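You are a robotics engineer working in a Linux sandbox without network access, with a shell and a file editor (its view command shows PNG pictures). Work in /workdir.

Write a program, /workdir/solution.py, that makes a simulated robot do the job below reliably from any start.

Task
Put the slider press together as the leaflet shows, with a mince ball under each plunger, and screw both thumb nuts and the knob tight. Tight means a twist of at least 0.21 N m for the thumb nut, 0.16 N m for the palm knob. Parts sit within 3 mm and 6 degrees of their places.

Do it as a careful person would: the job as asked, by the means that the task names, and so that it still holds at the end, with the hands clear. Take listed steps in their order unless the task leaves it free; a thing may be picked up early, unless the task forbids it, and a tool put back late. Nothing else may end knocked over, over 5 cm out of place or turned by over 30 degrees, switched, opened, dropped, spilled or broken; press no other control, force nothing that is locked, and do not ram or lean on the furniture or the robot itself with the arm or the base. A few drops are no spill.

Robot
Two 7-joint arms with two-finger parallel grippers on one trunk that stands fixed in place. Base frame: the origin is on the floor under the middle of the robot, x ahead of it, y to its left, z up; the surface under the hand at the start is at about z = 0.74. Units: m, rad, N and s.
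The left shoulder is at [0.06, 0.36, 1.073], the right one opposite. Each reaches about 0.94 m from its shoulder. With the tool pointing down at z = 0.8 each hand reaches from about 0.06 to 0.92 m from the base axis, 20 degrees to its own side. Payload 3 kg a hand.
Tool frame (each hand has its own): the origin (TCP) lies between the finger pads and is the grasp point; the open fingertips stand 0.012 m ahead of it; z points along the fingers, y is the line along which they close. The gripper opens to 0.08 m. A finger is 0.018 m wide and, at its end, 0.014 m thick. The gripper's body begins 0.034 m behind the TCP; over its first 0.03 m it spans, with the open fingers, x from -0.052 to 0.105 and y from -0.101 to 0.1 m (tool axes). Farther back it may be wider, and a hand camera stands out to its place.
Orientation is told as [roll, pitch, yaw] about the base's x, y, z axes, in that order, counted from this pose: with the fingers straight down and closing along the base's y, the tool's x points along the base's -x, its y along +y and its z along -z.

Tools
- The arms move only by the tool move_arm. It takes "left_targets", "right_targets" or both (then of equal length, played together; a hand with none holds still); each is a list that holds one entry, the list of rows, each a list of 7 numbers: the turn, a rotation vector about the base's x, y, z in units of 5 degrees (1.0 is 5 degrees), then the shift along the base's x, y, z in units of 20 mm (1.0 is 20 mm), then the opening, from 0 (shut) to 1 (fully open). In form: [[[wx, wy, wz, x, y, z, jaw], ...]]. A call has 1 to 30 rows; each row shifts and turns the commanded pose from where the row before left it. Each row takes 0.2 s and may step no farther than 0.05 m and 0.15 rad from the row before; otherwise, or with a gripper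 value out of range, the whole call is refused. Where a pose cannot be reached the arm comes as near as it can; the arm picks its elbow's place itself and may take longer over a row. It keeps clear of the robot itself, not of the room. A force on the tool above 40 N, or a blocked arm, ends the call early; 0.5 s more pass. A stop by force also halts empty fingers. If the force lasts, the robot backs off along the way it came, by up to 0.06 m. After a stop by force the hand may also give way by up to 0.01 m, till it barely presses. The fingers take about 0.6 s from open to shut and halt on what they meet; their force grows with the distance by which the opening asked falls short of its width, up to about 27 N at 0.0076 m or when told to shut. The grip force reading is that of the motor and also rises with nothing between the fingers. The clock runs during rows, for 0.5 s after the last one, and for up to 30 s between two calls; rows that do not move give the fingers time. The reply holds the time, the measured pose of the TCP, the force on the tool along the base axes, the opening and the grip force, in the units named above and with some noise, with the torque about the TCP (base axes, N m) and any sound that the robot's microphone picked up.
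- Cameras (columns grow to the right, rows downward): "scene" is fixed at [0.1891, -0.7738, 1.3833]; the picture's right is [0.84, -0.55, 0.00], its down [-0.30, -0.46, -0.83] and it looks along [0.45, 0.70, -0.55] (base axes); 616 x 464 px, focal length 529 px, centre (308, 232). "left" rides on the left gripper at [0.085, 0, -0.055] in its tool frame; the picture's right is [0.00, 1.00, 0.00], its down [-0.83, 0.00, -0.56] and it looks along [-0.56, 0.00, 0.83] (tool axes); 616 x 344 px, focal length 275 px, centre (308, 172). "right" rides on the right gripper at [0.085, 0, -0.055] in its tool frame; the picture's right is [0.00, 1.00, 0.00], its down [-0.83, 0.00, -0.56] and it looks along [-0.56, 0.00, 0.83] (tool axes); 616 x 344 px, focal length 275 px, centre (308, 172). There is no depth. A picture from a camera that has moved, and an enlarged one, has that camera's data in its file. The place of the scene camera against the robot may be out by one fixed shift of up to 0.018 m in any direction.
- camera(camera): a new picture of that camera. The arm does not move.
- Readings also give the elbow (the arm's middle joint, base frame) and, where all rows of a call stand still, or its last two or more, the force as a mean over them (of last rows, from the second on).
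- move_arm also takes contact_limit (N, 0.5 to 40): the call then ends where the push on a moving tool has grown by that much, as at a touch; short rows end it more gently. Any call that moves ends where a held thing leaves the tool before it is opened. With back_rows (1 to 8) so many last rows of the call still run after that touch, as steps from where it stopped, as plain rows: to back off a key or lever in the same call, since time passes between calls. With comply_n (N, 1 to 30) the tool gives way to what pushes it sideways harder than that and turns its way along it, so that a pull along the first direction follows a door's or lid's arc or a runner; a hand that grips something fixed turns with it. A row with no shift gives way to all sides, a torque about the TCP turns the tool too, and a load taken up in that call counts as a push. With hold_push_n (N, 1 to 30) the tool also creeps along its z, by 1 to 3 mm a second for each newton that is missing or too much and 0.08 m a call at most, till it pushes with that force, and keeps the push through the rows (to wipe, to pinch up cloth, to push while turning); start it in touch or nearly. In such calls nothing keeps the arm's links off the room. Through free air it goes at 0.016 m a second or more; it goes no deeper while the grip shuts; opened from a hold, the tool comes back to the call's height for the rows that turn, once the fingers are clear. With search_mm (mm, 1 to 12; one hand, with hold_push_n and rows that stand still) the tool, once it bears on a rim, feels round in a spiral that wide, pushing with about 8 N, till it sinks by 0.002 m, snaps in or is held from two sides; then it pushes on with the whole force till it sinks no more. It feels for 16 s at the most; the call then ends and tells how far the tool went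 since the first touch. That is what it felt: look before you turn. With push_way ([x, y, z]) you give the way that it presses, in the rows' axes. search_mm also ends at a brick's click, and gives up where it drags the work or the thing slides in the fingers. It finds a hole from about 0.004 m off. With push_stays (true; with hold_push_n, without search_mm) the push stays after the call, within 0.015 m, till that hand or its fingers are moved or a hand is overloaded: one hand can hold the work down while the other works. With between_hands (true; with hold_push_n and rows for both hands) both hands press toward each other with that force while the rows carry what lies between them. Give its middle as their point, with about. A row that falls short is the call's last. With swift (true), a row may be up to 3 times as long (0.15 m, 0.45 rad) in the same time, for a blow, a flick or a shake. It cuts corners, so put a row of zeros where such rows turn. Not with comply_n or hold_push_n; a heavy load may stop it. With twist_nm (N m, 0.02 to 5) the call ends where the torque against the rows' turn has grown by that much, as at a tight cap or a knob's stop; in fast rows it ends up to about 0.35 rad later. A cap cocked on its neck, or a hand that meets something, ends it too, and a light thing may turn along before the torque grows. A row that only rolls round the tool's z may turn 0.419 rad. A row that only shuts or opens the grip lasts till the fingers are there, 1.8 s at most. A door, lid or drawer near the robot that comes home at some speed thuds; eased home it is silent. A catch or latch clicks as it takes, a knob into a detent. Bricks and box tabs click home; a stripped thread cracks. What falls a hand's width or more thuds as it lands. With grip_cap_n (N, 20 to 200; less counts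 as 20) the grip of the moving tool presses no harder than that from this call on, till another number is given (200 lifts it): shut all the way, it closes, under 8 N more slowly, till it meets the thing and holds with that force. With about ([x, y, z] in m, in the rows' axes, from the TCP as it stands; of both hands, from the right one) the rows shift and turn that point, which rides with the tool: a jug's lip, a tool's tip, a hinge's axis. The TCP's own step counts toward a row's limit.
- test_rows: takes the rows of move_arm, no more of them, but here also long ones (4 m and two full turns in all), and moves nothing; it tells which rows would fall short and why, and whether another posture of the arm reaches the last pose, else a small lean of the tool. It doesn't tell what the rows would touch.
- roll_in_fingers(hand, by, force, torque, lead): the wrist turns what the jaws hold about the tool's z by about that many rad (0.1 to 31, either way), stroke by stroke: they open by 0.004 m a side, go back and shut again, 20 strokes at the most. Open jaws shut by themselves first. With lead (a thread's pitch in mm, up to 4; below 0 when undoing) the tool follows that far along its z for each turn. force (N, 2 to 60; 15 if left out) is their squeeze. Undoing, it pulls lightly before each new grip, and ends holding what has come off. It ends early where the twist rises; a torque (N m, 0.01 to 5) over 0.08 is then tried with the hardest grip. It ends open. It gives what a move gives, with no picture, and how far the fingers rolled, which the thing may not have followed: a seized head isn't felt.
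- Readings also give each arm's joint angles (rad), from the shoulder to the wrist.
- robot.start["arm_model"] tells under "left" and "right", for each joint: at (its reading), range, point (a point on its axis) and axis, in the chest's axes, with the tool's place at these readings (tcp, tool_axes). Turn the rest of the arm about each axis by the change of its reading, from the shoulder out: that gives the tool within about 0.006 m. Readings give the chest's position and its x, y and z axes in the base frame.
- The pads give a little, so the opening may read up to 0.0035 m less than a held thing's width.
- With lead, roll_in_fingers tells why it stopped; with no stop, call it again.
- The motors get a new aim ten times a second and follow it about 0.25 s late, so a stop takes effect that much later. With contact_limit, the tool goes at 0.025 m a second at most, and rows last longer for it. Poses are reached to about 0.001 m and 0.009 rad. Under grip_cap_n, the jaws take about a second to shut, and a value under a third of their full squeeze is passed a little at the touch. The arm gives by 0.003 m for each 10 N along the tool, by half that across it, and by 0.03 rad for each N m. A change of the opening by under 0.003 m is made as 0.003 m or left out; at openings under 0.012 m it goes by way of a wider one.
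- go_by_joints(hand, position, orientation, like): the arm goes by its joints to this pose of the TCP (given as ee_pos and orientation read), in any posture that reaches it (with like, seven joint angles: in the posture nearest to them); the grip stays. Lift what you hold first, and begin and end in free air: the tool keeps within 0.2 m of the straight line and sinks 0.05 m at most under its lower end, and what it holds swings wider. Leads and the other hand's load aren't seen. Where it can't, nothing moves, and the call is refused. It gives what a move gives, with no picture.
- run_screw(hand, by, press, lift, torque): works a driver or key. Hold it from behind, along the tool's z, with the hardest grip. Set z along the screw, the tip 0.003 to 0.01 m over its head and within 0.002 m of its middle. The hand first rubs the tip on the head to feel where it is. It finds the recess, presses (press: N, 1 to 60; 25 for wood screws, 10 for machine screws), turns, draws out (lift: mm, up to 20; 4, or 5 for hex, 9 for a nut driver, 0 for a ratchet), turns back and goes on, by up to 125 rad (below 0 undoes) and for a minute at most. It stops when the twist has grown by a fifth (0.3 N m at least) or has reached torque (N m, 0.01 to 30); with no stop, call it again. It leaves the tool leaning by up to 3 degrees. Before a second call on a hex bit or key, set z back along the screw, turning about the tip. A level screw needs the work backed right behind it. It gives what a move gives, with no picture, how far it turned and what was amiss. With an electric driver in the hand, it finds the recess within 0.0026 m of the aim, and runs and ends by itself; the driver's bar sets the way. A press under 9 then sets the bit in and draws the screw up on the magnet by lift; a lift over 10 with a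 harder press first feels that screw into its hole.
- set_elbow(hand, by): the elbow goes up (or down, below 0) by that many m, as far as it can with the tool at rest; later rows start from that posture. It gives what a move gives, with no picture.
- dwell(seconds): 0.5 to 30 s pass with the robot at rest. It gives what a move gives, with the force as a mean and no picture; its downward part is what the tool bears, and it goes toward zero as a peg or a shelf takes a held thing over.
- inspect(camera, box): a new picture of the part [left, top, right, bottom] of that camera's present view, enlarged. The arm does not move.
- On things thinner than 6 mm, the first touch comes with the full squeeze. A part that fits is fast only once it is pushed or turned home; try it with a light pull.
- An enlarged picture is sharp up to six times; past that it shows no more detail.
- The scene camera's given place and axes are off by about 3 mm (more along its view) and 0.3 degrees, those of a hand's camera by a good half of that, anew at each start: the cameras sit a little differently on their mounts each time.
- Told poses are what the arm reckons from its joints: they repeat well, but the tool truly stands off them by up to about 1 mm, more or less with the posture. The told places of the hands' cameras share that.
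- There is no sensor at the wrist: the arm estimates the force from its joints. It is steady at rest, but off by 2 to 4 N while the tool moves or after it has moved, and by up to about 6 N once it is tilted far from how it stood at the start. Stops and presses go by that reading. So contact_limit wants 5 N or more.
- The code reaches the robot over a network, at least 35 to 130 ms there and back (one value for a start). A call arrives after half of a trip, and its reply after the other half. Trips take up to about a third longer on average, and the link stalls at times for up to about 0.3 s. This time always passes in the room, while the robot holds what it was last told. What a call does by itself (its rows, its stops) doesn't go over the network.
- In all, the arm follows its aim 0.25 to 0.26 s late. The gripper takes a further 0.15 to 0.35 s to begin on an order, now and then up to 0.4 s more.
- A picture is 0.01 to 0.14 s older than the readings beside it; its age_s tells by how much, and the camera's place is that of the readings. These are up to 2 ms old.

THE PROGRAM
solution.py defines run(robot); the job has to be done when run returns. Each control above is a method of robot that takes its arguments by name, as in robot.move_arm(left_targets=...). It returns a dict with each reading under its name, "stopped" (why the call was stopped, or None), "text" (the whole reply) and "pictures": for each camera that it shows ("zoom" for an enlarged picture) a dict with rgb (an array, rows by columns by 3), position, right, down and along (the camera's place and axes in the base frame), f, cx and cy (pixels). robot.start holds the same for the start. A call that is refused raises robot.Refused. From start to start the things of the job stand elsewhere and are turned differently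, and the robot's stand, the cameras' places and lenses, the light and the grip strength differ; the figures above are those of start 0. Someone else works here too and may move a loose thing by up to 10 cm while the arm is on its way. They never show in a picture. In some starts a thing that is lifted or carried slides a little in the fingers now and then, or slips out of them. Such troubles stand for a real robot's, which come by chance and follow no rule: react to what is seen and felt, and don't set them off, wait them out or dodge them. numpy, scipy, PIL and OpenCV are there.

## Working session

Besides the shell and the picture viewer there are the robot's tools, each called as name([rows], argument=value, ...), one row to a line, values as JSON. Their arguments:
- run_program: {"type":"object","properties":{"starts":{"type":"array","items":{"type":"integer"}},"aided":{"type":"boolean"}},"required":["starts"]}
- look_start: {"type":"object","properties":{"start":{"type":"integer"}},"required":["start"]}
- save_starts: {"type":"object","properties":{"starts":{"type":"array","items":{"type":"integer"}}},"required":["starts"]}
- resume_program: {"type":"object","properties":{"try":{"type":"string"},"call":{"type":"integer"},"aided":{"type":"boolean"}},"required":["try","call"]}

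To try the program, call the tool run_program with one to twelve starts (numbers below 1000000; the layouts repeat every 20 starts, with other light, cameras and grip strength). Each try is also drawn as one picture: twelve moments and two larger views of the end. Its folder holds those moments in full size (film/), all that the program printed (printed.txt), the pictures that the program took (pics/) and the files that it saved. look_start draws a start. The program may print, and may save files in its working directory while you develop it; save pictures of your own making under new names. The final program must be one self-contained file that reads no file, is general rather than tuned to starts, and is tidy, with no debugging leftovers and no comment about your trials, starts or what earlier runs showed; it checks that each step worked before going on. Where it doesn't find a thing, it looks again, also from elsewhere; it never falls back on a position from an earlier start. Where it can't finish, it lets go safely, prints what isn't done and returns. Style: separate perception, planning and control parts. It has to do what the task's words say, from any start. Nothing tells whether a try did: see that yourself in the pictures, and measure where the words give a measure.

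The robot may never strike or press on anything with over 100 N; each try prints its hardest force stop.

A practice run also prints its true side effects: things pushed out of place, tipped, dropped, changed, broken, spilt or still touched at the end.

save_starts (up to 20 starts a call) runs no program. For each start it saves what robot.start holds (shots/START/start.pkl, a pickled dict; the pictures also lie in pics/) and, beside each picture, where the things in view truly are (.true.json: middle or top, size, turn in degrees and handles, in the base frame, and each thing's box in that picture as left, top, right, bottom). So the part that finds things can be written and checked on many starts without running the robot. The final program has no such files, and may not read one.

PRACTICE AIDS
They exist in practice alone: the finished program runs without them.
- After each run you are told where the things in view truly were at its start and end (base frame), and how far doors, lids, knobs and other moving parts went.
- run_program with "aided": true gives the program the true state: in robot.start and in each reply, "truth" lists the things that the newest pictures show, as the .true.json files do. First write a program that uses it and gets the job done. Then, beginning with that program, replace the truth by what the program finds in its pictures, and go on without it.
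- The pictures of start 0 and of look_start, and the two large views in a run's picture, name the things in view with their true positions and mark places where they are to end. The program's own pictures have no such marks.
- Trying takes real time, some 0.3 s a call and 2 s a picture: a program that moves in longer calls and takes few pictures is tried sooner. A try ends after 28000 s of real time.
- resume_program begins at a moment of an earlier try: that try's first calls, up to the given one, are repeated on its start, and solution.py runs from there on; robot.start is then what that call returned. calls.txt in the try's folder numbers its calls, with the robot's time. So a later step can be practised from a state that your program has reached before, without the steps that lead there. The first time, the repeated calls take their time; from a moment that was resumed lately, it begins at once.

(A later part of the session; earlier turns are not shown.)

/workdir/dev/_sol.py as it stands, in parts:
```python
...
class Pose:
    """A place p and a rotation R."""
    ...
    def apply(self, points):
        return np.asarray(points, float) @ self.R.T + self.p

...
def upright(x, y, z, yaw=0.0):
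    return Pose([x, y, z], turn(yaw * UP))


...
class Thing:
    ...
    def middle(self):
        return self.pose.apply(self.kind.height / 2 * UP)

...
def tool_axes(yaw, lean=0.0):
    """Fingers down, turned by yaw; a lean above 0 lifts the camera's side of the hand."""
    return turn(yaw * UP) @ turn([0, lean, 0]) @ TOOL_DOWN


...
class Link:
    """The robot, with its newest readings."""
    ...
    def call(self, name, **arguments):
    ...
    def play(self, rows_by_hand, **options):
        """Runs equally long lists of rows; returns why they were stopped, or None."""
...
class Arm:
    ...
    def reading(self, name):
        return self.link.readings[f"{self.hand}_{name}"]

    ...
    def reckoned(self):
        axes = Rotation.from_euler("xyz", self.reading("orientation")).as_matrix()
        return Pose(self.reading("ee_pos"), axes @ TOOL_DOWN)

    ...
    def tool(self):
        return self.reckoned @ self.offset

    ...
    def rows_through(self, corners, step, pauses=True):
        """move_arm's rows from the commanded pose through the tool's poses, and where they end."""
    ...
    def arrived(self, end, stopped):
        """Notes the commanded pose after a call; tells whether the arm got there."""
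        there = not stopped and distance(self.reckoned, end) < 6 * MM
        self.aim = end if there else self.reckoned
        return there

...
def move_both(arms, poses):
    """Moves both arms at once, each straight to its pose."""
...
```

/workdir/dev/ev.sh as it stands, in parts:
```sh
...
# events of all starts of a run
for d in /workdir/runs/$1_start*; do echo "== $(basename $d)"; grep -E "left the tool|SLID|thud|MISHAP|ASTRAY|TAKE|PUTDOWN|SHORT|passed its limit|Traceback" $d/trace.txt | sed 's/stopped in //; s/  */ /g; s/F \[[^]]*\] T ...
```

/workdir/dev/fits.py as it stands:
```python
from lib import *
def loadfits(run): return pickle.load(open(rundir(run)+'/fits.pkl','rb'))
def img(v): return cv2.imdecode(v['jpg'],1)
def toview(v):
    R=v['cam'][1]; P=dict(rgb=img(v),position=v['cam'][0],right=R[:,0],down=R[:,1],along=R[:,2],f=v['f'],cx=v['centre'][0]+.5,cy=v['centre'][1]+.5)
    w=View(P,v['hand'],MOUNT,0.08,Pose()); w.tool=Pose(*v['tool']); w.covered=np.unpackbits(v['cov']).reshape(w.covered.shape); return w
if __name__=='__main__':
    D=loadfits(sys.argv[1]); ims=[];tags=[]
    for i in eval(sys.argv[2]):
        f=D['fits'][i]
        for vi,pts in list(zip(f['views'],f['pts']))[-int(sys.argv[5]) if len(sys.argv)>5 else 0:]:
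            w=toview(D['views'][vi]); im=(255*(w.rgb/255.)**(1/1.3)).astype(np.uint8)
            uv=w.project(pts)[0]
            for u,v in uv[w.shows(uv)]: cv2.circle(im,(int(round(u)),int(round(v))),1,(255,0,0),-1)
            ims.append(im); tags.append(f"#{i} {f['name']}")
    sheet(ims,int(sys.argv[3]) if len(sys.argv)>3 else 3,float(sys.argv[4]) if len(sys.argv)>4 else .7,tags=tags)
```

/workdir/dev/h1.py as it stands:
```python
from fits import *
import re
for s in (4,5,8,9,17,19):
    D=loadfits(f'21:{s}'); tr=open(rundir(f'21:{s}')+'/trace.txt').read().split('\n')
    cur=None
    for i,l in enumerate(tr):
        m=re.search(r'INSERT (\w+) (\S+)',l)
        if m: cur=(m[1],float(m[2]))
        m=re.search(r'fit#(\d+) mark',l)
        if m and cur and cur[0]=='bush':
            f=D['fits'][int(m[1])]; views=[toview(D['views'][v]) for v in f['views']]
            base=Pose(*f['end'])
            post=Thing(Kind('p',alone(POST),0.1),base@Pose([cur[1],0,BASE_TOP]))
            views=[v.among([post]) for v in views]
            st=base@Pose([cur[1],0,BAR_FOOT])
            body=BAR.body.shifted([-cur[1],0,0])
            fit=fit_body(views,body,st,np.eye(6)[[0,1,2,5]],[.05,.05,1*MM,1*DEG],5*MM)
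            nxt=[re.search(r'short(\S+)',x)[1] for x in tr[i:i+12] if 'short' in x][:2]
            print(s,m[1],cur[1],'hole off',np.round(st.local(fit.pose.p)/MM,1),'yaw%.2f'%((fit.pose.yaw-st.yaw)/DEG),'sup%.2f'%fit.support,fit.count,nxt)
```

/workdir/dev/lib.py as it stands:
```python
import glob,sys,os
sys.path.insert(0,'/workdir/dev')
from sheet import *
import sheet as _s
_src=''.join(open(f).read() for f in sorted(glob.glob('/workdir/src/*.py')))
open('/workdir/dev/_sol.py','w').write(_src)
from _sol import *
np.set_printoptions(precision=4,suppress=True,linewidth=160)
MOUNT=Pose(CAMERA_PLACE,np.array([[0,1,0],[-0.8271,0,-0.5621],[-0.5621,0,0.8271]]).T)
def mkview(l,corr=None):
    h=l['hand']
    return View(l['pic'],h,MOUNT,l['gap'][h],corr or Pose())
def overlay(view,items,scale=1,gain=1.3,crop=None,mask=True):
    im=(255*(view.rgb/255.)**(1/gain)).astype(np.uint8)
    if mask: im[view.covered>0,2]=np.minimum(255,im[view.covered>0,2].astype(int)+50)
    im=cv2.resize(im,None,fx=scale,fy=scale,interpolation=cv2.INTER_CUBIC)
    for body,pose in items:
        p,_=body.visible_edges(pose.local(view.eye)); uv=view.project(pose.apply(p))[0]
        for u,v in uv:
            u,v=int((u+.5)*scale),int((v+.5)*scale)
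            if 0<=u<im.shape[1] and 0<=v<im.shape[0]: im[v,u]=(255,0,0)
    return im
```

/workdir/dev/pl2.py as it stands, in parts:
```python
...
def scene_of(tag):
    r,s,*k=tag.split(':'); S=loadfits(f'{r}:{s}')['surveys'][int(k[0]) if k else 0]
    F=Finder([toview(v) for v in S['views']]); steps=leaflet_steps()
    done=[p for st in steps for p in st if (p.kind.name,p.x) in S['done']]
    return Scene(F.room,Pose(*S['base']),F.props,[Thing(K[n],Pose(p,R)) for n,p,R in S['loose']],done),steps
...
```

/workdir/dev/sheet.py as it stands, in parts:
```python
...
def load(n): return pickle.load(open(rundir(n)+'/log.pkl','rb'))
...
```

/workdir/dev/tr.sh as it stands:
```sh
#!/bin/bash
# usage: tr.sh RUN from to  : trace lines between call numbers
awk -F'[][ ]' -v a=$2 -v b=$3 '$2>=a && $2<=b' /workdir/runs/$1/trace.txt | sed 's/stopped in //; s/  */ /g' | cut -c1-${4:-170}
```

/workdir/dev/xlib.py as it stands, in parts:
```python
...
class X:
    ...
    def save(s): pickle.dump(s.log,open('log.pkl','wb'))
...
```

```bash
cd /workdir; for s in 4 5 9 17 19; do echo == $s; awk '/INSERT (nut|knob)/{p=1} /TAKE/{p=0} p' runs/021_start$s/trace.txt | grep -E "INSERT|short|roll|MISHAP" | sed 's/  */ /g; s/F \[[^]]*\]//; s/the twist at the wrist rose to the torque asked for/TORQUE/; s/fingers rolled://; s/drift.*//' | cut -c1-120; done
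```

```text
== 4
[622 888] INSERT nut -0.135
[634 902] feel short7.9 
[635 905] twist short0.8
[642 979] roll r [625. -3.9 157.8]  Tz-0.06 gap48.2 gf0  17.977 strokes: 7
[643 1045] roll r [624.4 -3.7 155.6]  Tz-0.02 gap48.1 gf0  15.708 strokes: 6
[644 1084] roll r [624.1 -4.1 153.9]  Tz-0.08 gap47.7 gf0 TORQUE  4.538 strokes: 4
[657 1098] INSERT nut 0.135
[669 1110] feel short0.9 
[670 1178] roll r [ 647.9 -272.6 159.9]  Tz-0.12 gap47.7 gf0  17.977 strokes: 7
[671 1244] roll r [ 647.4 -272.8 155.8]  Tz-0.07 gap47.5 gf0  15.708 strokes: 6
[672 1282] roll r [ 647.8 -272.7 154.8]  Tz-0.09 gap47.7 gf0 TORQUE  4.102 strokes: 4
[685 1298] INSERT knob 0
[694 1309] feel short1.8 
[696 1315] twist short1.2
[699 1387] roll r [ 636.4 -138.9 163.6]  Tz-0.12 gap64.3 gf0  17.977 strokes: 7
[700 1456] roll r [ 636.6 -138.5 160.3]  Tz-0.14 gap64.3 gf0  15.708 strokes: 6
[701 1494] roll r [ 636.9 -138.4 159.6]  Tz-0.01 gap64.4 gf0 TORQUE  3.648 strokes: 4
== 5
[542 785] INSERT nut -0.135
[553 797] feel short9.2 
[556 806] twist short1.5
[561 878] roll l [604.3 82.1 158.3]  Tz0.13 gap48.5 gf0  19.548 strokes: 7
[562 942] roll l [604.4 82.2 156.2]  Tz0.27 gap48.5 gf0  15.708 strokes: 6
[563 976] roll l [604.4 82.5 156.2]  Tz0.18 gap48.4 gf0 TORQUE  2.356 strokes: 4
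[577 1000] INSERT nut 0.135
[587 1011] feel short8.1 
[589 1018] twist short0.9
[592 1084] roll r [ 603.8 -187. 157.7]  Tz0.14 gap48.2 gf0  17.453 strokes: 7
[593 1148] roll r [ 603.8 -187.3 154.7]  Tz0.14 gap48.7 gf0  15.708 strokes: 6
[594 1185] roll r [ 604. -187.4 154. ]  Tz0.04 gap47.7 gf0 TORQUE  4.538 strokes: 4
[605 1200] INSERT knob 0
[614 1212] feel short1.4 
[618 1281] roll r [603.8 -52.2 166.4]  Tz0.09 gap64.5 gf0  17.453 strokes: 7
[619 1347] roll r [604.1 -52.2 162.2]  Tz0.03 gap64.3 gf0  16.232 strokes: 6
[620 1383] roll r [604.2 -52.1 161.9]  Tz0.04 gap64.3 gf0 TORQUE  3.648 strokes: 4
== 9
[503 703] INSERT nut -0.135
[512 714] feel short7.5 
[514 721] twist short0.2
[518 794] roll l [510.3 99.2 160.4]  Tz0.07 gap47.5 gf0  19.548 strokes: 7
[519 861] roll l [509.7 99.1 158.1]  Tz-0.04 gap47.5 gf0  15.708 strokes: 6
[520 896] roll l [509.6 99. 157.9]  Tz-0.04 gap47.4 gf0 TORQUE  2.356 strokes: 4
[535 922] INSERT nut 0.135
[544 935] feel short0.2 
[545 1003] roll r [ 530. -170.8 159.5]  Tz-0.03 gap48.4 gf0  17.453 strokes: 7
[546 1070] roll r [ 529.5 -170.6 157.7]  Tz-0.15 gap48.4 gf0  15.533 strokes: 6
[547 1117] roll r [ 529.7 -171. 156.7]  Tz-0.18 gap48.4 gf0 TORQUE  5.428 strokes: 5
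[558 1131] INSERT knob 0
[567 1142] feel short-0.3 
[573 1216] roll r [519.6 -36. 165.3]  Tz-0.06 gap64.2 gf0  17.279 strokes: 7
[574 1286] roll r [519.9 -36.3 161.3]  Tz-0.02 gap64.3 gf0  15.882 strokes: 6
[575 1325] roll r [519.9 -36.5 160.1]  Tz0.02 gap64.3 gf0 TORQUE  4.102 strokes: 4
== 17
[760 1111] INSERT nut -0.135
[769 1121] feel short0.2 
[773 1194] roll l [458.3 112.7 160.6]  Tz0.16 gap47.6 gf0  19.024 strokes: 7
[774 1260] roll l [457.7 112.7 158.7]  Tz0.18 gap47.6 gf0  15.708 strokes: 6
[775 1305] roll l [457.5 112.8 158.5]  Tz-0.03 gap47.4 gf0 TORQUE  3.211 strokes: 5
[790 1330] INSERT nut 0.135
[802 1344] feel short8.7 
[804 1350] twist short1.6
[805 1418] roll r [ 457.3 -156.7 160.6]  Tz0.08 gap47.6 gf0  17.453 strokes: 7
[806 1484] roll r [ 456.9 -157. 156.8]  Tz-0.09 gap47.6 gf0  15.708 strokes: 6
[807 1521] roll r [ 456.6 -157. 155.6]  Tz0.08 gap47.8 gf0 TORQUE  4.538 strokes: 4
[818 1537] INSERT knob 0
[827 1550] feel short1.8 
[828 1553] twist short3.2
[831 1557] MISHAP the right arm did not get where it was sent
[853 1590] MISHAP the base was not found
[873 1621] MISHAP the base was not found
[895 1658] MISHAP the base was not found
[915 1689] MISHAP the base was not found
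== 19
[623 873] INSERT nut -0.135
[625 876] MISHAP the right arm did not get where it was sent
[659 923] INSERT nut -0.135
[668 933] feel short4.6 
[670 940] twist short-6.4
[677 1012] roll r [ 538.1 -142.6 159.3]  Tz-0.03 gap47.3 gf0  17.453 strokes: 7
[678 1077] roll r [ 538.8 -142.2 161.2]  Tz-0.09 gap47.3 gf0  15.708 strokes: 6
[679 1142] roll r [ 538.4 -142.2 161.5]  Tz0.01 gap47.3 gf0  15.708 strokes: 6
[680 1207] roll r [ 538. -141.8 161.1]  Tz0.01 gap47.3 gf0  15.708 strokes: 6
[681 1272] roll r [ 537.9 -140.8 160.6]  Tz0.03 gap47.3 gf0  15.708 strokes: 6
[682 1337] roll r [ 537.8 -141.8 160.1]  Tz0.14 gap47.3 gf0  15.708 strokes: 6
[684 1339] MISHAP the thumb nut did not come tight: None
[719 1388] INSERT nut 0.135
[727 1399] feel short7.4 
[728 1402] twist short0.5
[729 1470] roll l [547.4 128.2 161.6]  Tz0.17 gap47.5 gf0  19.722 strokes: 7
[730 1534] roll l [547.1 128.2 158.7]  Tz0.12 gap47.5 gf0  15.708 strokes: 6
[731 1561] roll l [546.9 128.6 158.2]  Tz0.22 gap47.5 gf0 TORQUE  2.356 strokes: 3
[733 1564] MISHAP no thumb nut was found
[757 1597] MISHAP no thumb nut was found
[778 1624] MISHAP no thumb nut was found
[798 1653] MISHAP no thumb nut was found
[817 1680] MISHAP no thumb nut was found
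```

```bash
cd /workdir; dev/tr.sh 021_start19 612 686 160; python3 - <<'E'
import re
tr=open('/workdir/runs/021_start19/trace.txt').read()
print([ (m[1],m[2],m[3]) for m in re.finditer(r'\[(6[5-9]\d) \d+\] +fit#(\d+) (\w+ \w*)',tr)])
E
ls runs/021_start19 runs/021_start19/film | head -40
```

```text
[612 854] fit#150 part bush sup0.81 n223 d [-0.9 0.1 -1.1] rot [-1.3 0.1 -0. ]
[612 854] SEATED bush [-0.5 -0.8 1.1] tilt1.3 true-[-0.8 -2.7 1. ] tilt2
[612 854] TAKE nut right [327.1 116.7 740. ] yaw60 lean0
[616 865] set_ r [326.9 115.9 66.4] F [-0.5 0.9 -0.2] Tz-0.12 gap45.4 gf0 
[617 865] fit#151 part nut sup0.79 n268 d [ 3. 0.4 -2.6] rot [0. 0. 0.]
[619 868] move r [324.9 114.1 18. ] F [0.4 0.5 1.8] Tz0.07 gap45.4 gf0 
[619 868] feel short-0.8 drift [ -0.5 -0.5 -20. ]
[620 868] fit#152 part nut sup0.72 n537 d [-0.1 0.1 0.8] rot [0. 0. 0.]
[621 870] move r [324.9 114.2 18.3] F [0.5 0.7 1.7] Tz0.08 gap31.0 gf41 
[622 870] fit#153 held nut sup0.80 n163 d [0.1 0.4 0.1] rot [ 0.1 0. -0. ]
[622 870] fit#154 held nut sup0.80 n163 d [-0. -0. -0.] rot [ 0. -0. 0.]
[623 873] INSERT nut -0.135
[625 876] move r [493.8 -75.7 172.6] F [-0.4 2.5 -0.1] Tz0.06 gap0.0 gf32 row 11 (right hand): the held thing left the tool heard: thud
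[625 876] MISHAP the right arm did not get where it was sent
[626 877] move r [494. -76. 172.6] F [-0.1 1.7 -0.4] Tz0.03 gap45.6 gf0 
[638 895] set_ r [ 334.1 -420.3 352.3] F [-0.6 2.5 0.8] Tz0.18 gap79.7 gf0 
[648 905] set_ r [ 379.2 -500.4 359.7] F [-0.5 1.6 0.4] Tz-0.01 gap79.7 gf0 
[648 905] SURVEY base [544.7 -4.5 740. ] 88.0 missing {} []
[648 905] TAKE nut right [421.5 -64.6 740. ] yaw38 lean0
[651 913] fit#155 part nut sup0.76 n268 d [1.4 0.1 1.3] rot [0. 0. 0.]
[653 917] move r [419.1 -66.3 14.3] F [-0.2 0.8 2.3] Tz0.07 gap45.6 gf0 
[653 917] feel short-0.4 drift [ -0.2 -0.9 -23.3]
[654 917] fit#156 part nut sup0.67 n539 d [-0.6 0.1 1.3] rot [0. 0. 0.]
[656 919] lineup 2 [-0.7 -0.8 0.6] [-0. -0.1 -0.2] yaw38
[657 921] move r [419.6 -66.2 14. ] F [0. 0.8 1.6] Tz0.10 gap30.2 gf41 
[658 921] fit#157 held nut sup0.65 n160 d [0.2 0.1 0.3] rot [0.4 0. 0. ]
[658 921] fit#158 held nut sup0.65 n160 d [-0. -0.1 -0. ] rot [ 0.6 0. -0. ]
[659 923] INSERT nut -0.135
[664 928] fit#159 mark sup0.67 n161 d [ 1.4 -0.6 -0.3] rot [0. 0. 0.]
[665 928] fit#160 held nut sup0.65 n162 d [-0. -0. -0.] rot [ 0.4 0. -0. ]
[667 932] lineup 2 [ 0.2 -0.1 5.8] [ 0. -0.1 0.1] yaw28
[668 933] move r [ 538.1 -141.7 168.8] F [-0.8 1.1 1.5] Tz0.07 gap30.2 gf41 row 4 (right hand): TOUCH
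[668 933] feel short4.6 drift [ -0. 0.3 -12.2]
[670 940] twist short-6.4
[671 941] move r [ 536.7 -142.9 157.5] F [-1. 0.9 0. ] Tz-0.11 gap39.4 gf0 
[676 946] lineup 5 [ 0.7 0.2 -0.1] [-0. -0.2 -0.1] yaw28
[677 1012] roll r [ 538.1 -142.6 159.3] F [-0.1 2.2 0.7] Tz-0.03 gap47.3 gf0 fingers rolled: 17.453 strokes: 7
[678 1077] roll r [ 538.8 -142.2 161.2] F [0. 1. 0.4] Tz-0.09 gap47.3 gf0 fingers rolled: 15.708 strokes: 6
[679 1142] roll r [ 538.4 -142.2 161.5] F [-0.4 1.3 0.9] Tz0.01 gap47.3 gf0 fingers rolled: 15.708 strokes: 6
[680 1207] roll r [ 538. -141.8 161.1] F [-0.4 1.8 0.9] Tz0.01 gap47.3 gf0 fingers rolled: 15.708 strokes: 6
[681 1272] roll r [ 537.9 -140.8 160.6] F [-0.1 1.6 1.1] Tz0.03 gap47.3 gf0 fingers rolled: 15.708 strokes: 6
[682 1337] roll r [ 537.8 -141.8 160.1] F [0.1 1.4 0.8] Tz0.14 gap47.3 gf0 fingers rolled: 15.708 strokes: 6
[683 1338] move r [ 538.5 -141.3 160.1] F [-0.3 0.9 0.5] Tz0.10 gap39.1 gf0 
[684 1339] MISHAP the thumb nut did not come tight: None
[('651', '155', 'part nut'), ('654', '156', 'part nut'), ('658', '157', 'held nut'), ('658', '158', 'held nut'), ('664', '159', 'mark '), ('665', '160', 'held nut')]
runs/021_start19:
calls.txt
film
film.png
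fits.pkl
pics
printed.txt
solution.py
trace.txt

runs/021_start19/film:
00_0s.png
01_52s.png
02_92s.png
03_152s.png
04_241s.png
05_384s.png
06_526s.png
07_729s.png
08_898s.png
09_1142s.png
10_1339s.png
11_1680s.png
```

```bash
cd /workdir; python3 dev/fits.py 21:19 "[151,153,155,156,157]" 3 0.6 1
```

```text
(no output)
```

View /workdir/v/a.png

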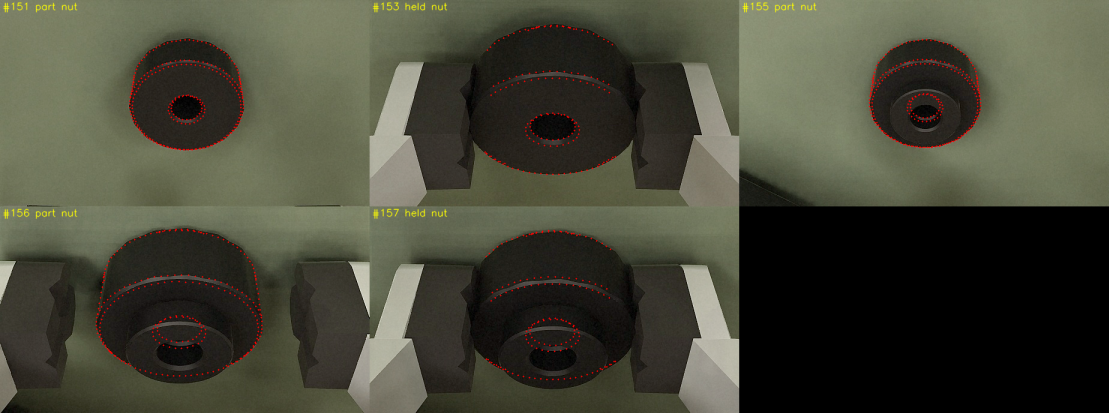

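```bash
cd /workdir
for s in 10 16; do echo == $s; grep -E "TAKE|INSERT|SHORT|MISHAP|set_|blocked|SURVEY|TEST" runs/021_start$s/trace.txt | sed 's/stopped in //; s/  */ /g; s/F \[[^]]*\] Tz[-0-9.]* //' | cut -c1-260 | awk '/SHORT|MISHAP/&&!f{f=NR} {a[NR]=$0} END{for(i=f-6;i<=f+7;i++)print a[i]}'; done; python3 - <<'E'
import pickle,numpy as np
np.set_printoptions(precision=3,suppress=True)
s=pickle.load(open('/workdir/shots/0/start.pkl','rb'))
m=s['arm_model']['left']
print(type(m), m.keys() if hasattr(m,'keys') else '')
for k,v in m.items(): 
    if isinstance(v,list) and isinstance(v[0],dict):
        for j in v: print(j)
    else: print(k,v)
E
```

```text
== 10

[11 10] set_ r [ 334.3 -419.9 351.7] gap79.9 gf0 
[21 19] set_ r [ 379.1 -500.3 360.1] gap79.9 gf0 
[43 61] SURVEY base [ 488.7 -126. 740. ] 87.2 missing {} []
[43 61] TAKE disc left [278.1 271.4 740. ] yaw-22 lean15
[46 85] set_ l [278.2 273.6 68.4] gap67.1 gf0 
[48 87] SHORT left [-0.2 0.5 15.9] q [ 1.8 -0.1 -1.6 3. -0.4 0.4 0.3] left hand out of reach, approached as far as the arm can: row 4 (row 4: the arm would meet the robot's body; short by 0.015 m and 0.0 rad) | left joints allow a turn about the tool's z of: [
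[48 87] MISHAP the left arm did not get where it was sent
[49 89] move l [307.3 296.7 120.1] gap67.1 gf0 row 6 (left hand): the arm was blocked (forearm on something outside)
[49 89] MISHAP the left arm did not get where it was sent
[50 91] move l [307.5 297.8 121.8] gap67.1 gf0 row 4 (left hand): the arm was blocked
[50 91] MISHAP the left arm did not get where it was sent
[51 94] move l [313. 302.3 135.3] gap67.1 gf0 row 4 (left hand): the arm was blocked (forearm on something outside)
[51 94] MISHAP the left arm did not get where it was sent
== 16
[21 19] set_ r [ 380.1 -501.2 359.4] gap80.0 gf0 
[43 59] SURVEY base [ 476.2 -130.7 740. ] -86.4 missing {} []
[43 59] TAKE disc left [532.7 113.2 740. ] yaw172 lean0
[54 93] INSERT disc 0.0
[69 118] TAKE disc left [383.3 345.5 740. ] yaw-0 lean0
[71 124] move l [391.7 289.8 193.3] gap67.0 gf0 row 19 (left hand): the arm was blocked
[71 124] MISHAP the left arm did not get where it was sent
[72 127] move l [391.8 290.8 195.7] gap67.0 gf0 row 4 (left hand): the arm was blocked
[72 127] MISHAP the left arm did not get where it was sent
[73 129] move l [395. 300.9 214. ] gap67.0 gf0 row 5 (left hand): the arm was blocked
[73 129] MISHAP the left arm did not get where it was sent
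[74 131] move l [399.2 315.5 242.9] gap67.0 gf0 row 5 (left hand): the arm was blocked
[74 131] MISHAP the left arm did not get where it was sent
[75 133] move l [400. 318.2 246.7] gap67.0 gf0 row 4 (left hand): the arm was blocked
<class 'dict'> dict_keys(['at', 'range', 'point', 'axis', 'slides', 'tcp', 'tool_axes'])
at [0.11292, -0.18675, 0.09058, 2.4288, 0.02164, 0.89919, 0.18937]
range [[-2.86234, 2.86234], [-1.72788, 1.72788], [-2.86234, 2.86234], [0.10472, 3.03687], [-2.86234, 2.86234], [-0.57596, 3.12414], [-3.64774, 2.07694]]
point [[0.06, 0.36, 0.0], [0.06, 0.36, 0.0], [0.0017, 0.3666, 0.3105], [0.0811, 0.3501, 0.3258], [0.4264, 0.2824, 0.1513], [0.4264, 0.2824, 0.1513], [0.5128, 0.2659, 0.0443]]
axis [[0.0, 0.0, -1.0], [0.1127, 0.9936, 0.0], [0.1845, -0.0209, -0.9826], [0.2005, 0.9795, 0.0168], [-0.7688, 0.1467, 0.6225], [0.1873, 0.9823, -0.0002], [0.0004, 0.0001, 1.0]]
slides [False, False, False, False, False, False, False]
tcp [0.5128, 0.2659, -0.0557]
tool_axes [[-1.0, -0.001, 0.0004], [-0.001, 1.0, -0.0001], [-0.0004, -0.0001, -1.0]]
```

```bash
cd /workdir; sed -n 66,73p runs/021_start16/calls.txt | cut -c1-300; dev/tr.sh 021_start16 54 71; for s in 4 5 8 9 10 11 16 17 18 19; do echo -n "$s: "; tail -1 runs/021_start$s/trace.txt; grep -c "set_ l" runs/021_start$s/trace.txt; done; ls runs/021_start16/film
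```

```text
66 115.4 s move_arm
67 116.7 s move_arm
68 118.0 s move_arm
69 118.3 s inspect
70 119.9 s test_rows
71 124.4 s move_arm
72 126.7 s move_arm
73 129.0 s move_arm
[54 93] INSERT disc 0.0
[59 107] fit#4 mark sup0.63 n1912 d [ 0.4 -1.4 -0.1] rot [ 0. 0. -0.1]
[60 107] fit#5 held disc sup0.67 n200 d [ 0. -0.1 0. ] rot [0.2 0. 0. ]
[65 114] lineup 5 [-0.2 -0.2 3. ] [ 0. 0.1 -0.2] yaw-49
[66 115] move l [ 473.3 -129.7 36.8] F [ 1. -0.3 2.6] Tz0.09 gap51.0 gf27 
[66 115] feel short-0.3 drift [ -0.2 0.4 -10.3]
[67 117] move l [ 473.3 -129.7 36.8] F [ 1.2 -0.4 2.7] Tz0.09 gap61.0 gf0 
[69 118] fit#6 part disc sup0.81 n349 d [ 0.8 -0.1 0.3] rot [-0.1 -0.2 -0. ]
[69 118] SEATED disc [-0.6 -0.6 -0.3] tilt0.2 true-[-1. 1.3 -0.1] tilt0
[69 118] TAKE disc left [383.3 345.5 740. ] yaw-0 lean0
[71 124] move l [391.7 289.8 193.3] F [1.2 0.7 0.3] Tz0.17 gap67.0 gf0 row 19 (left hand): the arm was blocked
[71 124] MISHAP the left arm did not get where it was sent
4: [704 1500] END elbow 0.3949
4
5: [623 1392] END elbow 0.4089
4
8: [812 1122] END elbow 0.4171
3
9: [578 1332] END elbow 0.4771
5
10: [53 99] END elbow 0.507
1
11: [306 447] END elbow 0.4389
6
16: [76 135] END elbow 0.453
0
17: [915 1689] END elbow 0.5588
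13
18: [537 742] END elbow 0.403
6
19: [817 1680] END elbow 0.4571
12
00_0s.png
01_13s.png
02_18s.png
03_33s.png
04_46s.png
05_59s.png
06_78s.png
07_91s.png
08_106s.png
09_118s.png
10_124s.png
11_135s.png
```

```bash
cd /workdir; python3 - <<'E'
from PIL import Image
ims=[Image.open(f'runs/021_start16/film/{n}.png').convert('RGB') for n in ('09_118s','10_124s')]+[Image.open('runs/021_start10/film/'+sorted(__import__('os').listdir('runs/021_start10/film'))[-1]).convert('RGB')]
print(ims[0].size)
w,h=ims[0].size; s=520/w
o=Image.new('RGB',(1560,int(h*s)))
for i,m in enumerate(ims): o.paste(m.resize((520,int(h*s))),(520*i,0))
o.save('v/a.png')
E
```

```text
(640, 400)
```

View /workdir/v/a.png

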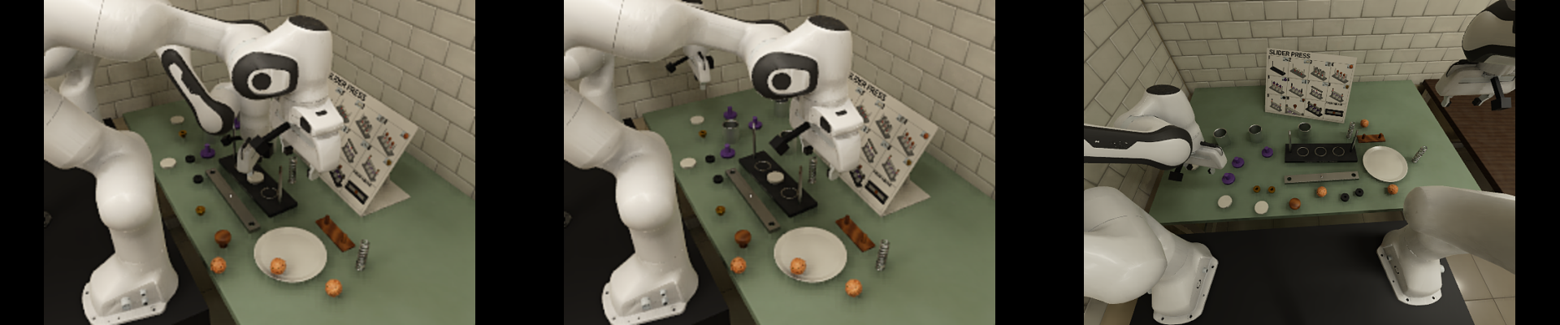

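```bash
cd /workdir; cat dev/xlib.py | head -70; cat dev/lib.py | head -40; python3 - <<'E'
import json,glob,numpy as np
for s in range(20):
    T=[]
    for f in glob.glob(f'/workdir/shots/{s}/pics/*.true.json'): 
        d=json.load(open(f)); T+= d if isinstance(d,list) else d.get('things',[])
    if s==0: print({t['name'] for t in T}); print(T[0])
E
```

```text
import numpy as np, pickle, time
from scipy.spatial.transform import Rotation as Rot
R0=np.diag([-1.,1,-1])
def down(yaw=0,pitch=0,roll=0):
    return Rot.from_euler('z',yaw,degrees=True).as_matrix()@Rot.from_euler('y',pitch,degrees=True).as_matrix()@Rot.from_euler('x',roll,degrees=True).as_matrix()@R0
class X:
    def __init__(s,robot):
        s.r=robot; s.st=robot.start; s.jaw={'left':1.,'right':1.}; s.log=[]
        if 'left_ee_pos' not in s.st: s.st=robot.dwell(seconds=0.5)
        for h in s.jaw:
            s.jaw[h]=1.0 if s.st[h+'_finger_gap']>0.078 else (0.0 if s.st[h+'_grasp_force']>5 else s.st[h+'_finger_gap']/0.08)
    def pose(s,h):
        return np.array(s.st[h+'_ee_pos']),Rot.from_euler('xyz',s.st[h+'_orientation']).as_matrix()@R0
    def rows(s,h,rows,**k):
        s.st=s.r.move_arm(**{h+'_targets':[[[float(v) for v in r] for r in rows]]},**k)
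        s.jaw[h]=rows[-1][6]
        if s.st['stopped']: print('STOP',h,s.st['stopped'])
        return s.st
    def go(s,h,p=None,R=None,jaw=None,step=0.04,still=1,**k):
        p0,Ra=s.pose(h)
        p=p0 if p is None else np.array(p,float); R=Ra if R is None else R
        w=Rot.from_matrix(R@Ra.T).as_rotvec(); d=p-p0
        n=int(max(1,np.ceil(np.linalg.norm(d)/step),np.ceil(np.linalg.norm(w)/0.14)))
        j=s.jaw[h] if jaw is None else jaw
        rows=[[*(w/n/np.radians(5)),*(d/n/0.02),j]]*n+[[0]*6+[j]]*still
        for i in range(0,len(rows),30):
            s.rows(h,rows[i:i+30],**k)
            if s.st['stopped']: break
        return s.st
    def grip(s,h,width,n=1,**k):
        return s.rows(h,[[0]*6+[width/0.08]]*n,**k)
    def show(s,h,tag=''):
        t=s.st; print(tag,h,'t',t['clock'],'p',t[h+'_ee_pos'],'o',t[h+'_orientation'],'F',t.get(h+'_mean force',t[h+'_ft_force']),'T',t[h+'_ft_torque'],'gap',t[h+'_finger_gap'],'gf',t[h+'_grasp_force'])
    def cam(s,h):
        p,R=s.pose(h)
        return p+R@[0.085,0,-0.055],R@np.array([[0,1,0],[-0.8278,0,-0.561],[-0.561,0,0.8278]]).T
    def pic(s,h,tag=''):
        r=s.r.camera(camera=h); P=r['pictures'][h]; s.keep(h,tag,P,r); return P
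    def keep(s,h,tag,P,r):
        s.log.append(dict(tag=tag,hand=h,pic=P,truth=r.get('truth'),poses={k:s.pose(k) for k in s.jaw},gap={k:s.st[k+'_finger_gap'] for k in s.jaw}))
    def zoom(s,h,pt,width,tag=''):
        if h=='scene':
            P=s.scene; c=P['position']; A=np.array([P['right'],P['down'],P['along']]).T; f=P['f']; W,H=616,464
        else:
            c,A=s.cam(h); f=275.4; W,H=616,344
        q=A.T@(np.array(pt)-c); u=W/2+f*q[0]/q[2]; v=H/2+f*q[1]/q[2]
        w=min(W,max(W/6,f*width/q[2])); hh=w*H/W
        l=np.clip(u-w/2,0,W-w); t=np.clip(v-hh/2,0,H-hh)
        r=s.r.inspect(camera=h,box=[int(l),int(t),int(l+w),int(t+hh)]); P=r['pictures']['zoom']; s.keep(h,tag,P,r); return P
    def save(s): pickle.dump(s.log,open('log.pkl','wb'))
    def truth(s,name,near=None):
        T=[t for t in s.r.start['truth'] if t['name']==name]
        if near is not None: T.sort(key=lambda t:np.hypot(t['centre'][0]-near[0],t['centre'][1]-near[1]))
        return T
    def aim(s,h,pt,dist,R,**k):
        """put the camera's axis on pt from dist"""
        along=R@[-0.561,0,0.8278]
        return s.go(h,np.array(pt)-dist*along-R@[0.085,0,-0.055],R,**k)
import glob,sys,os
sys.path.insert(0,'/workdir/dev')
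from sheet import *
import sheet as _s
_src=''.join(open(f).read() for f in sorted(glob.glob('/workdir/src/*.py')))
open('/workdir/dev/_sol.py','w').write(_src)
from _sol import *
np.set_printoptions(precision=4,suppress=True,linewidth=160)
MOUNT=Pose(CAMERA_PLACE,np.array([[0,1,0],[-0.8271,0,-0.5621],[-0.5621,0,0.8271]]).T)
def mkview(l,corr=None):
    h=l['hand']
    return View(l['pic'],h,MOUNT,l['gap'][h],corr or Pose())
def overlay(view,items,scale=1,gain=1.3,crop=None,mask=True):
    im=(255*(view.rgb/255.)**(1/gain)).astype(np.uint8)
    if mask: im[view.covered>0,2]=np.minimum(255,im[view.covered>0,2].astype(int)+50)
    im=cv2.resize(im,None,fx=scale,fy=scale,interpolation=cv2.INTER_CUBIC)
    for body,pose in items:
        p,_=body.visible_edges(pose.local(view.eye)); uv=view.project(pose.apply(p))[0]
        for u,v in uv:
            u,v=int((u+.5)*scale),int((v+.5)*scale)
            if 0<=u<im.shape[1] and 0<=v<im.shape[0]: im[v,u]=(255,0,0)
    return im
{'press base', 'mince ball', 'press spring', 'lifter disc', 'mould ring', 'guide bush', 'press bar', 'plunger'}
{'name': 'press base', 'centre': [0.583, -0.089, 0.817], 'size': [0.32, 0.1, 0.155], 'yaw': -89.0, 'tilt': 0, 'foot_top_z': [0.74, 0.895], 'box': [221, 183, 354, 343]}
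```

```bash
cd /workdir; cat dev/pl2.py; cat > dev/w1.py <<'E'
from pl2 import *
for s in (4,5,8,9,10,11,16,17,18,19):
    sc=scene_of(f'21:{s}')
    r=sc.room; 
    c=[r.table.apply([a*r.half[0],b*r.half[1],0])[:2].round(3) for a,b in ((-1,1),(1,1),(-1,-1))]
    print(s,'yaw%.1f'%(r.table.yaw/DEG),c,'ymax %.3f'%max(t.middle[1] for t in sc.loose),'ymin %.3f'%min(t.middle[1] for t in sc.loose),'xmin %.3f'%min(t.middle[0] for t in sc.loose))
E
cd dev; timeout 500 python3 w1.py
```

```text
# offline planning test on a run's survey:  pl2.py RUN:START[:k] ...
from fits import *
import time
K={k.name:k for k in list(PARTS)+[PLATE,STAND]}
def scene_of(tag):
    r,s,*k=tag.split(':'); S=loadfits(f'{r}:{s}')['surveys'][int(k[0]) if k else 0]
    F=Finder([toview(v) for v in S['views']]); steps=leaflet_steps()
    done=[p for st in steps for p in st if (p.kind.name,p.x) in S['done']]
    return Scene(F.room,Pose(*S['base']),F.props,[Thing(K[n],Pose(p,R)) for n,p,R in S['loose']],done),steps
def play(sc,steps):
    R=[Reach(h) for h in HANDS]; t0=time.time(); out=[]; tmax=0
    for step in steps:
        for n in range(10):
            places=[p for p in step if p not in sc.done]
            if not places: break
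            t1=time.time()
            P=Planner(sc,R); tag='RESCUE'; mv=P.next_rescue([places]+steps[steps.index(step)+1:]); f=None
            if not mv:
                f=P.next_fitting(places); tag='DETOUR'
                if not f: mv=P.next_detour(places)
            tmax=max(tmax,time.time()-t1)
            if f:
                w,p=f; tool,room=P.stance(w.reach,p.kind,w.grip,p.pose(sc.base,p.release_height(w.grip)),w.thing)
                pm=[x.merit for x in P.ways_to_take(w.thing) if x.grasp is w.grasp][0]; lean=lean_of(w.grasp)/DEG
                out.append(f"{p.kind.name.split()[-1][:3]}{w.reach.hand[0].upper()}"+(f"({pm/MM:.0f},{room/MM:.1f})" if pm<.006 or room<(.0015 if p.kind in (BALL,SPRING) else .003) else '')+(f"^{lean:.0f}" if lean>5 else '')); sc.loose.remove(w.thing); sc.done.append(p)
            elif mv:
                w,pose=mv; out.append(f"[{tag} {w.thing.kind.name} {w.reach.hand[0]} {w.thing.pose.p[:2].round(2)}->{pose.p[:2].round(2)} tilt{pose.tilt/DEG:.0f}]"); w.thing.pose=pose
            else: out.append(f'STUCK {places[0].kind.name} {[t.pose.p.round(2) for t in sc.loose if t.kind is places[0].kind]}'); sc.done+=places; sc.loose=[t for t in sc.loose if t.kind is not places[0].kind]; break
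    return ' '.join(out)+' t%.0f/%.1f'%(time.time()-t0,tmax)
if __name__=='__main__':
    for tag in sys.argv[1:]:
        sc,steps=scene_of(tag); print(tag,sc.base.p,play(sc,steps),flush=True)Traceback (most recent call last):
  File "/workdir/dev/w1.py", line 4, in <module>
    r=sc.room;
      ^^^^^^^
AttributeError: 'tuple' object has no attribute 'room'
```

```bash
cd /workdir/dev; sed -i "s/sc=scene_of(f'21:{s}')/sc,_=scene_of(f'21:{s}')/" w1.py; timeout 550 python3 w1.py
```

```text
4 yaw0.0 [array([0.358, 0.512]), array([1.104, 0.512]), array([ 0.358, -0.806])] ymax 0.339 ymin -0.607 xmin 0.395
5 yaw0.0 [array([0.304, 0.626]), array([1.104, 0.626]), array([ 0.304, -0.714])] ymax 0.394 ymin -0.419 xmin 0.346
8 yaw0.0 [array([0.304, 0.562]), array([1.104, 0.562]), array([ 0.304, -0.77 ])] ymax 0.394 ymin -0.425 xmin 0.355
9 yaw0.3 [array([0.257, 0.615]), array([1.078, 0.619]), array([ 0.264, -0.716])] ymax 0.409 ymin -0.432 xmin 0.291
10 yaw-0.2 [array([0.205, 0.564]), array([1.033, 0.562]), array([ 0.201, -0.766])] ymax 0.436 ymin -0.541 xmin 0.242
11 yaw0.0 [array([0.258, 0.566]), array([1.08 , 0.566]), array([ 0.258, -0.762])] ymax 0.410 ymin -0.502 xmin 0.299
16 yaw0.2 [array([0.2 , 0.51]), array([1.026, 0.512]), array([ 0.203, -0.808])] ymax 0.345 ymin -0.588 xmin 0.231
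17 yaw0.1 [array([0.205, 0.673]), array([1.028, 0.675]), array([ 0.208, -0.677])] ymax 0.522 ymin -0.370 xmin 0.243
18 yaw-0.1 [array([0.256, 0.572]), array([1.078, 0.571]), array([ 0.254, -0.769])] ymax 0.364 ymin -0.542 xmin 0.280
19 yaw-0.4 [array([0.261, 0.676]), array([1.083, 0.67 ]), array([ 0.252, -0.66 ])] ymax 0.531 ymin -0.421 xmin 0.312
```

```bash
cd /workdir; cat > dev/e11.py <<'E'

import pickle
def run(robot):
    link=Link(robot); arms=[Arm(link,h) for h in HANDS]; L,R=arms
    move_both(arms,[a.reach.rest for a in arms]); log=[]
    def note(tag): log.append((tag,L.reckoned.p,L.reckoned.R,np.array(L.reading('joint angles')),np.array(L.reading('elbow'))))
    def go(p,yaw,lean=0,n=2,tag='m'):
        rows,end=L.rows_through([Pose(p,tool_axes(yaw*DEG,lean*DEG))],0.036)
        for i in range(0,len(rows),n):
            st=link.play({'left':rows[i:i+n]}); note(tag)
            if st: print(st); L.aim=L.reckoned; return
        L.arrived(end,None)
    note('0')
    A,B=[0.47,-0.13,0.95],[0.39,0.29,0.95]
    go(A,-49,tag='a'); go(B,0,tag='b'); go(A,-49,tag='a2',n=30); go(B,0,tag='b2',n=30)
    link.call('dwell',seconds=3); note('dwell')
    link.play({'left':[[0]*6+[1]]*15}); note('still')
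    go(B,-150,tag='spin'); go(B,80,tag='spin2'); go(B,0,tag='spin3')
    link.call('set_elbow',hand='left',by=0.2); L.aim=L.reckoned; note('up')
    go([0.28,0.2,0.95],-20,tag='c'); go([0.62,0.3,0.95],0,tag='d'); go([0.62,0.3,0.95],0,30,tag='e'); go([0.62,0.3,0.95],-90,30,tag='f');go([0.62,0.3,0.95],-170,45,tag='g')
    go([0.5,0.0,0.95],-40,0,tag='h'); go([0.42,0.38,1.1],0,0,tag='i')
    pickle.dump((log,robot.start['arm_model']),open('ik.pkl','wb'))
E
cat src/*.py dev/e11.py > solution.py
```

```text
(no output)
```

run_program(starts=[17])

```text
start 17: the program ran to its end; ended at 117 s after 97 calls; force stops 0; side effects: none; picture: runs/023_start17/film.png
truly, at the start (base frame, m): press base middle [0.458, -0.022, 0.817], turned -90.0 degrees; lifter disc middle [0.252, 0.369, 0.746], turned -74.0 degrees; mould ring middle [0.557, 0.239, 0.773], turned -114.0 degrees; mince ball middle [0.257, -0.126, 0.76], turned 130.0 degrees; plunger middle [0.678, 0.389, 0.761], turned -175.0 degrees; lifter disc middle [0.433, 0.523, 0.746], turned -57.0 degrees; mould ring middle [0.452, 0.305, 0.773], turned 3.0 degrees; mince ball middle [0.631, -0.11, 0.76], turned -71.0 degrees; plunger middle [0.37, 0.394, 0.761], turned 78.0 degrees; lifter disc middle [0.516, 0.445, 0.746], turned 78.0 degrees; mould ring middle [0.54, 0.329, 0.773], turned 177.0 degrees; mince ball middle [0.476, -0.276, 0.765], turned -113.0 degrees; plunger middle [0.244, 0.252, 0.761], turned -169.0 degrees; press bar middle [0.342, 0.08, 0.753], turned -99.0 degrees; press spring middle [0.56, -0.153, 0.789], turned 14.0 degrees; guide bush middle [0.422, 0.194, 0.75], turned -51.0 degrees
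truly, at the end (base frame, m): press base middle [0.458, -0.022, 0.817], turned -90.0 degrees; lifter disc middle [0.252, 0.369, 0.746], turned -74.0 degrees; mould ring middle [0.557, 0.239, 0.773], turned -114.0 degrees; mince ball middle [0.257, -0.126, 0.76], turned 130.0 degrees; plunger middle [0.678, 0.389, 0.761], turned -175.0 degrees; lifter disc middle [0.433, 0.523, 0.746], turned -57.0 degrees; mould ring middle [0.452, 0.305, 0.773], turned 3.0 degrees; mince ball middle [0.631, -0.11, 0.76], turned -71.0 degrees; plunger middle [0.37, 0.394, 0.761], turned 78.0 degrees; lifter disc middle [0.516, 0.445, 0.746], turned 78.0 degrees; mould ring middle [0.54, 0.329, 0.773], turned 177.0 degrees; mince ball middle [0.476, -0.276, 0.765], turned -113.0 degrees; plunger middle [0.244, 0.252, 0.761], turned -169.0 degrees; press bar middle [0.342, 0.08, 0.753], turned -99.0 degrees; press spring middle [0.56, -0.153, 0.789], turned 14.0 degrees; guide bush middle [0.422, 0.194, 0.75], turned -51.0 degrees
```

```bash
cd /workdir/dev; cat > ik1.py <<'E'
from lib import *
log,model=pickle.load(open('/workdir/runs/023_start17/ik.pkl','rb'))
np.set_printoptions(precision=2,suppress=True,linewidth=200)
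last=None
for i,(tag,p,R,q,e) in enumerate(log):
    if i+1==len(log) or log[i+1][0]!=tag or tag in('a','b') and i%2: print(tag,p,'q',q,'elb',(e-[.06,.36,1.073]).round(3)*1000)
E
python3 ik1.py
```

```text
0 [0.42 0.38 1.1 ] q [-0.02 -0.61 -0.03  2.58 -0.02  1.17 -0.04] elb [-114.    0.  306.]
a [0.43 0.31 1.08] q [ 0.07 -0.56  0.06  2.6   0.03  1.11 -0.01] elb [-100.    3.  311.]
a [0.44 0.18 1.04] q [ 0.22 -0.35  0.22  2.52  0.09  0.97  0.04] elb [-37. -10. 324.]
a [0.45 0.04 1.  ] q [ 0.32 -0.03  0.36  2.3   0.01  0.88  0.1 ] elb [ 54. -49. 318.]
a [ 0.47 -0.1   0.96] q [ 0.45  0.34  0.42  1.96 -0.17  0.89  0.16] elb [ 143. -106.  274.]
a [ 0.47 -0.13  0.95] q [ 0.49  0.43  0.42  1.84 -0.22  0.91  0.16] elb [ 161. -125.  255.]
b [ 0.46 -0.06  0.95] q [ 0.41  0.26  0.41  2.09 -0.13  0.82  0.19] elb [127. -92. 287.]
b [0.43 0.08 0.95] q [ 0.3  -0.07  0.35  2.5   0.04  0.71  0.19] elb [ 44. -43. 321.]
b [0.4  0.22 0.95] q [ 0.2  -0.35  0.21  2.78  0.11  0.7   0.17] elb [-34. -10. 325.]
b [0.39 0.29 0.95] q [ 0.1  -0.46  0.12  2.88  0.09  0.71  0.14] elb [-68.  -3. 319.]
a2 [ 0.47 -0.13  0.95] q [ 0.49  0.43  0.43  1.84 -0.22  0.92  0.16] elb [ 162. -125.  255.]
b2 [0.39 0.29 0.95] q [ 0.1  -0.46  0.12  2.89  0.09  0.71  0.14] elb [-69.  -3. 319.]
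dwell [0.39 0.29 0.95] q [ 0.1  -0.46  0.13  2.88  0.09  0.71  0.14] elb [-68.  -4. 319.]
still [0.39 0.29 0.95] q [ 0.1  -0.46  0.13  2.88  0.09  0.71  0.14] elb [-68.  -4. 319.]
spin [0.39 0.29 0.95] q [ 0.55 -0.49 -0.39  2.88 -0.27  0.73 -2.21] elb [-52.  69. 315.]
spin2 [0.39 0.29 0.95] q [-0.14 -0.49  0.4   2.88  0.28  0.73  1.41] elb [-76. -44. 315.]
spin3 [0.39 0.29 0.95] q [ 0.1  -0.46  0.12  2.88  0.09  0.72  0.15] elb [-68.  -3. 319.]
up [0.39 0.29 0.95] q [ 0.1  -0.46  0.12  2.88  0.09  0.72  0.15] elb [-68.  -3. 319.]
c [0.28 0.2  0.95] q [ 0.11 -0.85  0.67  3.03  0.62  0.93 -0.15] elb [-199.  -30.  257.]
d [0.62 0.3  0.95] q [-0.53  0.25  0.65  2.14 -0.21  0.81  0.25] elb [148.  28. 290.]
e [0.62 0.3  0.95] q [-0.42  0.58  0.62  1.64 -0.22  1.55  0.27] elb [230.  50. 227.]
f [0.62 0.3  0.95] q [-0.47  0.38  0.78  2.02 -0.84  1.19 -0.82] elb [179.  27. 272.]
g [0.62 0.3  0.95] q [-0.68  0.19  0.72  2.32 -2.03  0.26 -1.05] elb [128.  34. 298.]
h [ 0.5  -0.    0.95] q [-0.2   0.34  0.91  2.11 -0.36  0.85  0.24] elb [164. -34. 281.]
i [0.42 0.38 1.1 ] q [-0.54 -0.67  0.42  2.57  0.28  1.21 -0.3 ] elb [-101.  -99.  294.]
```

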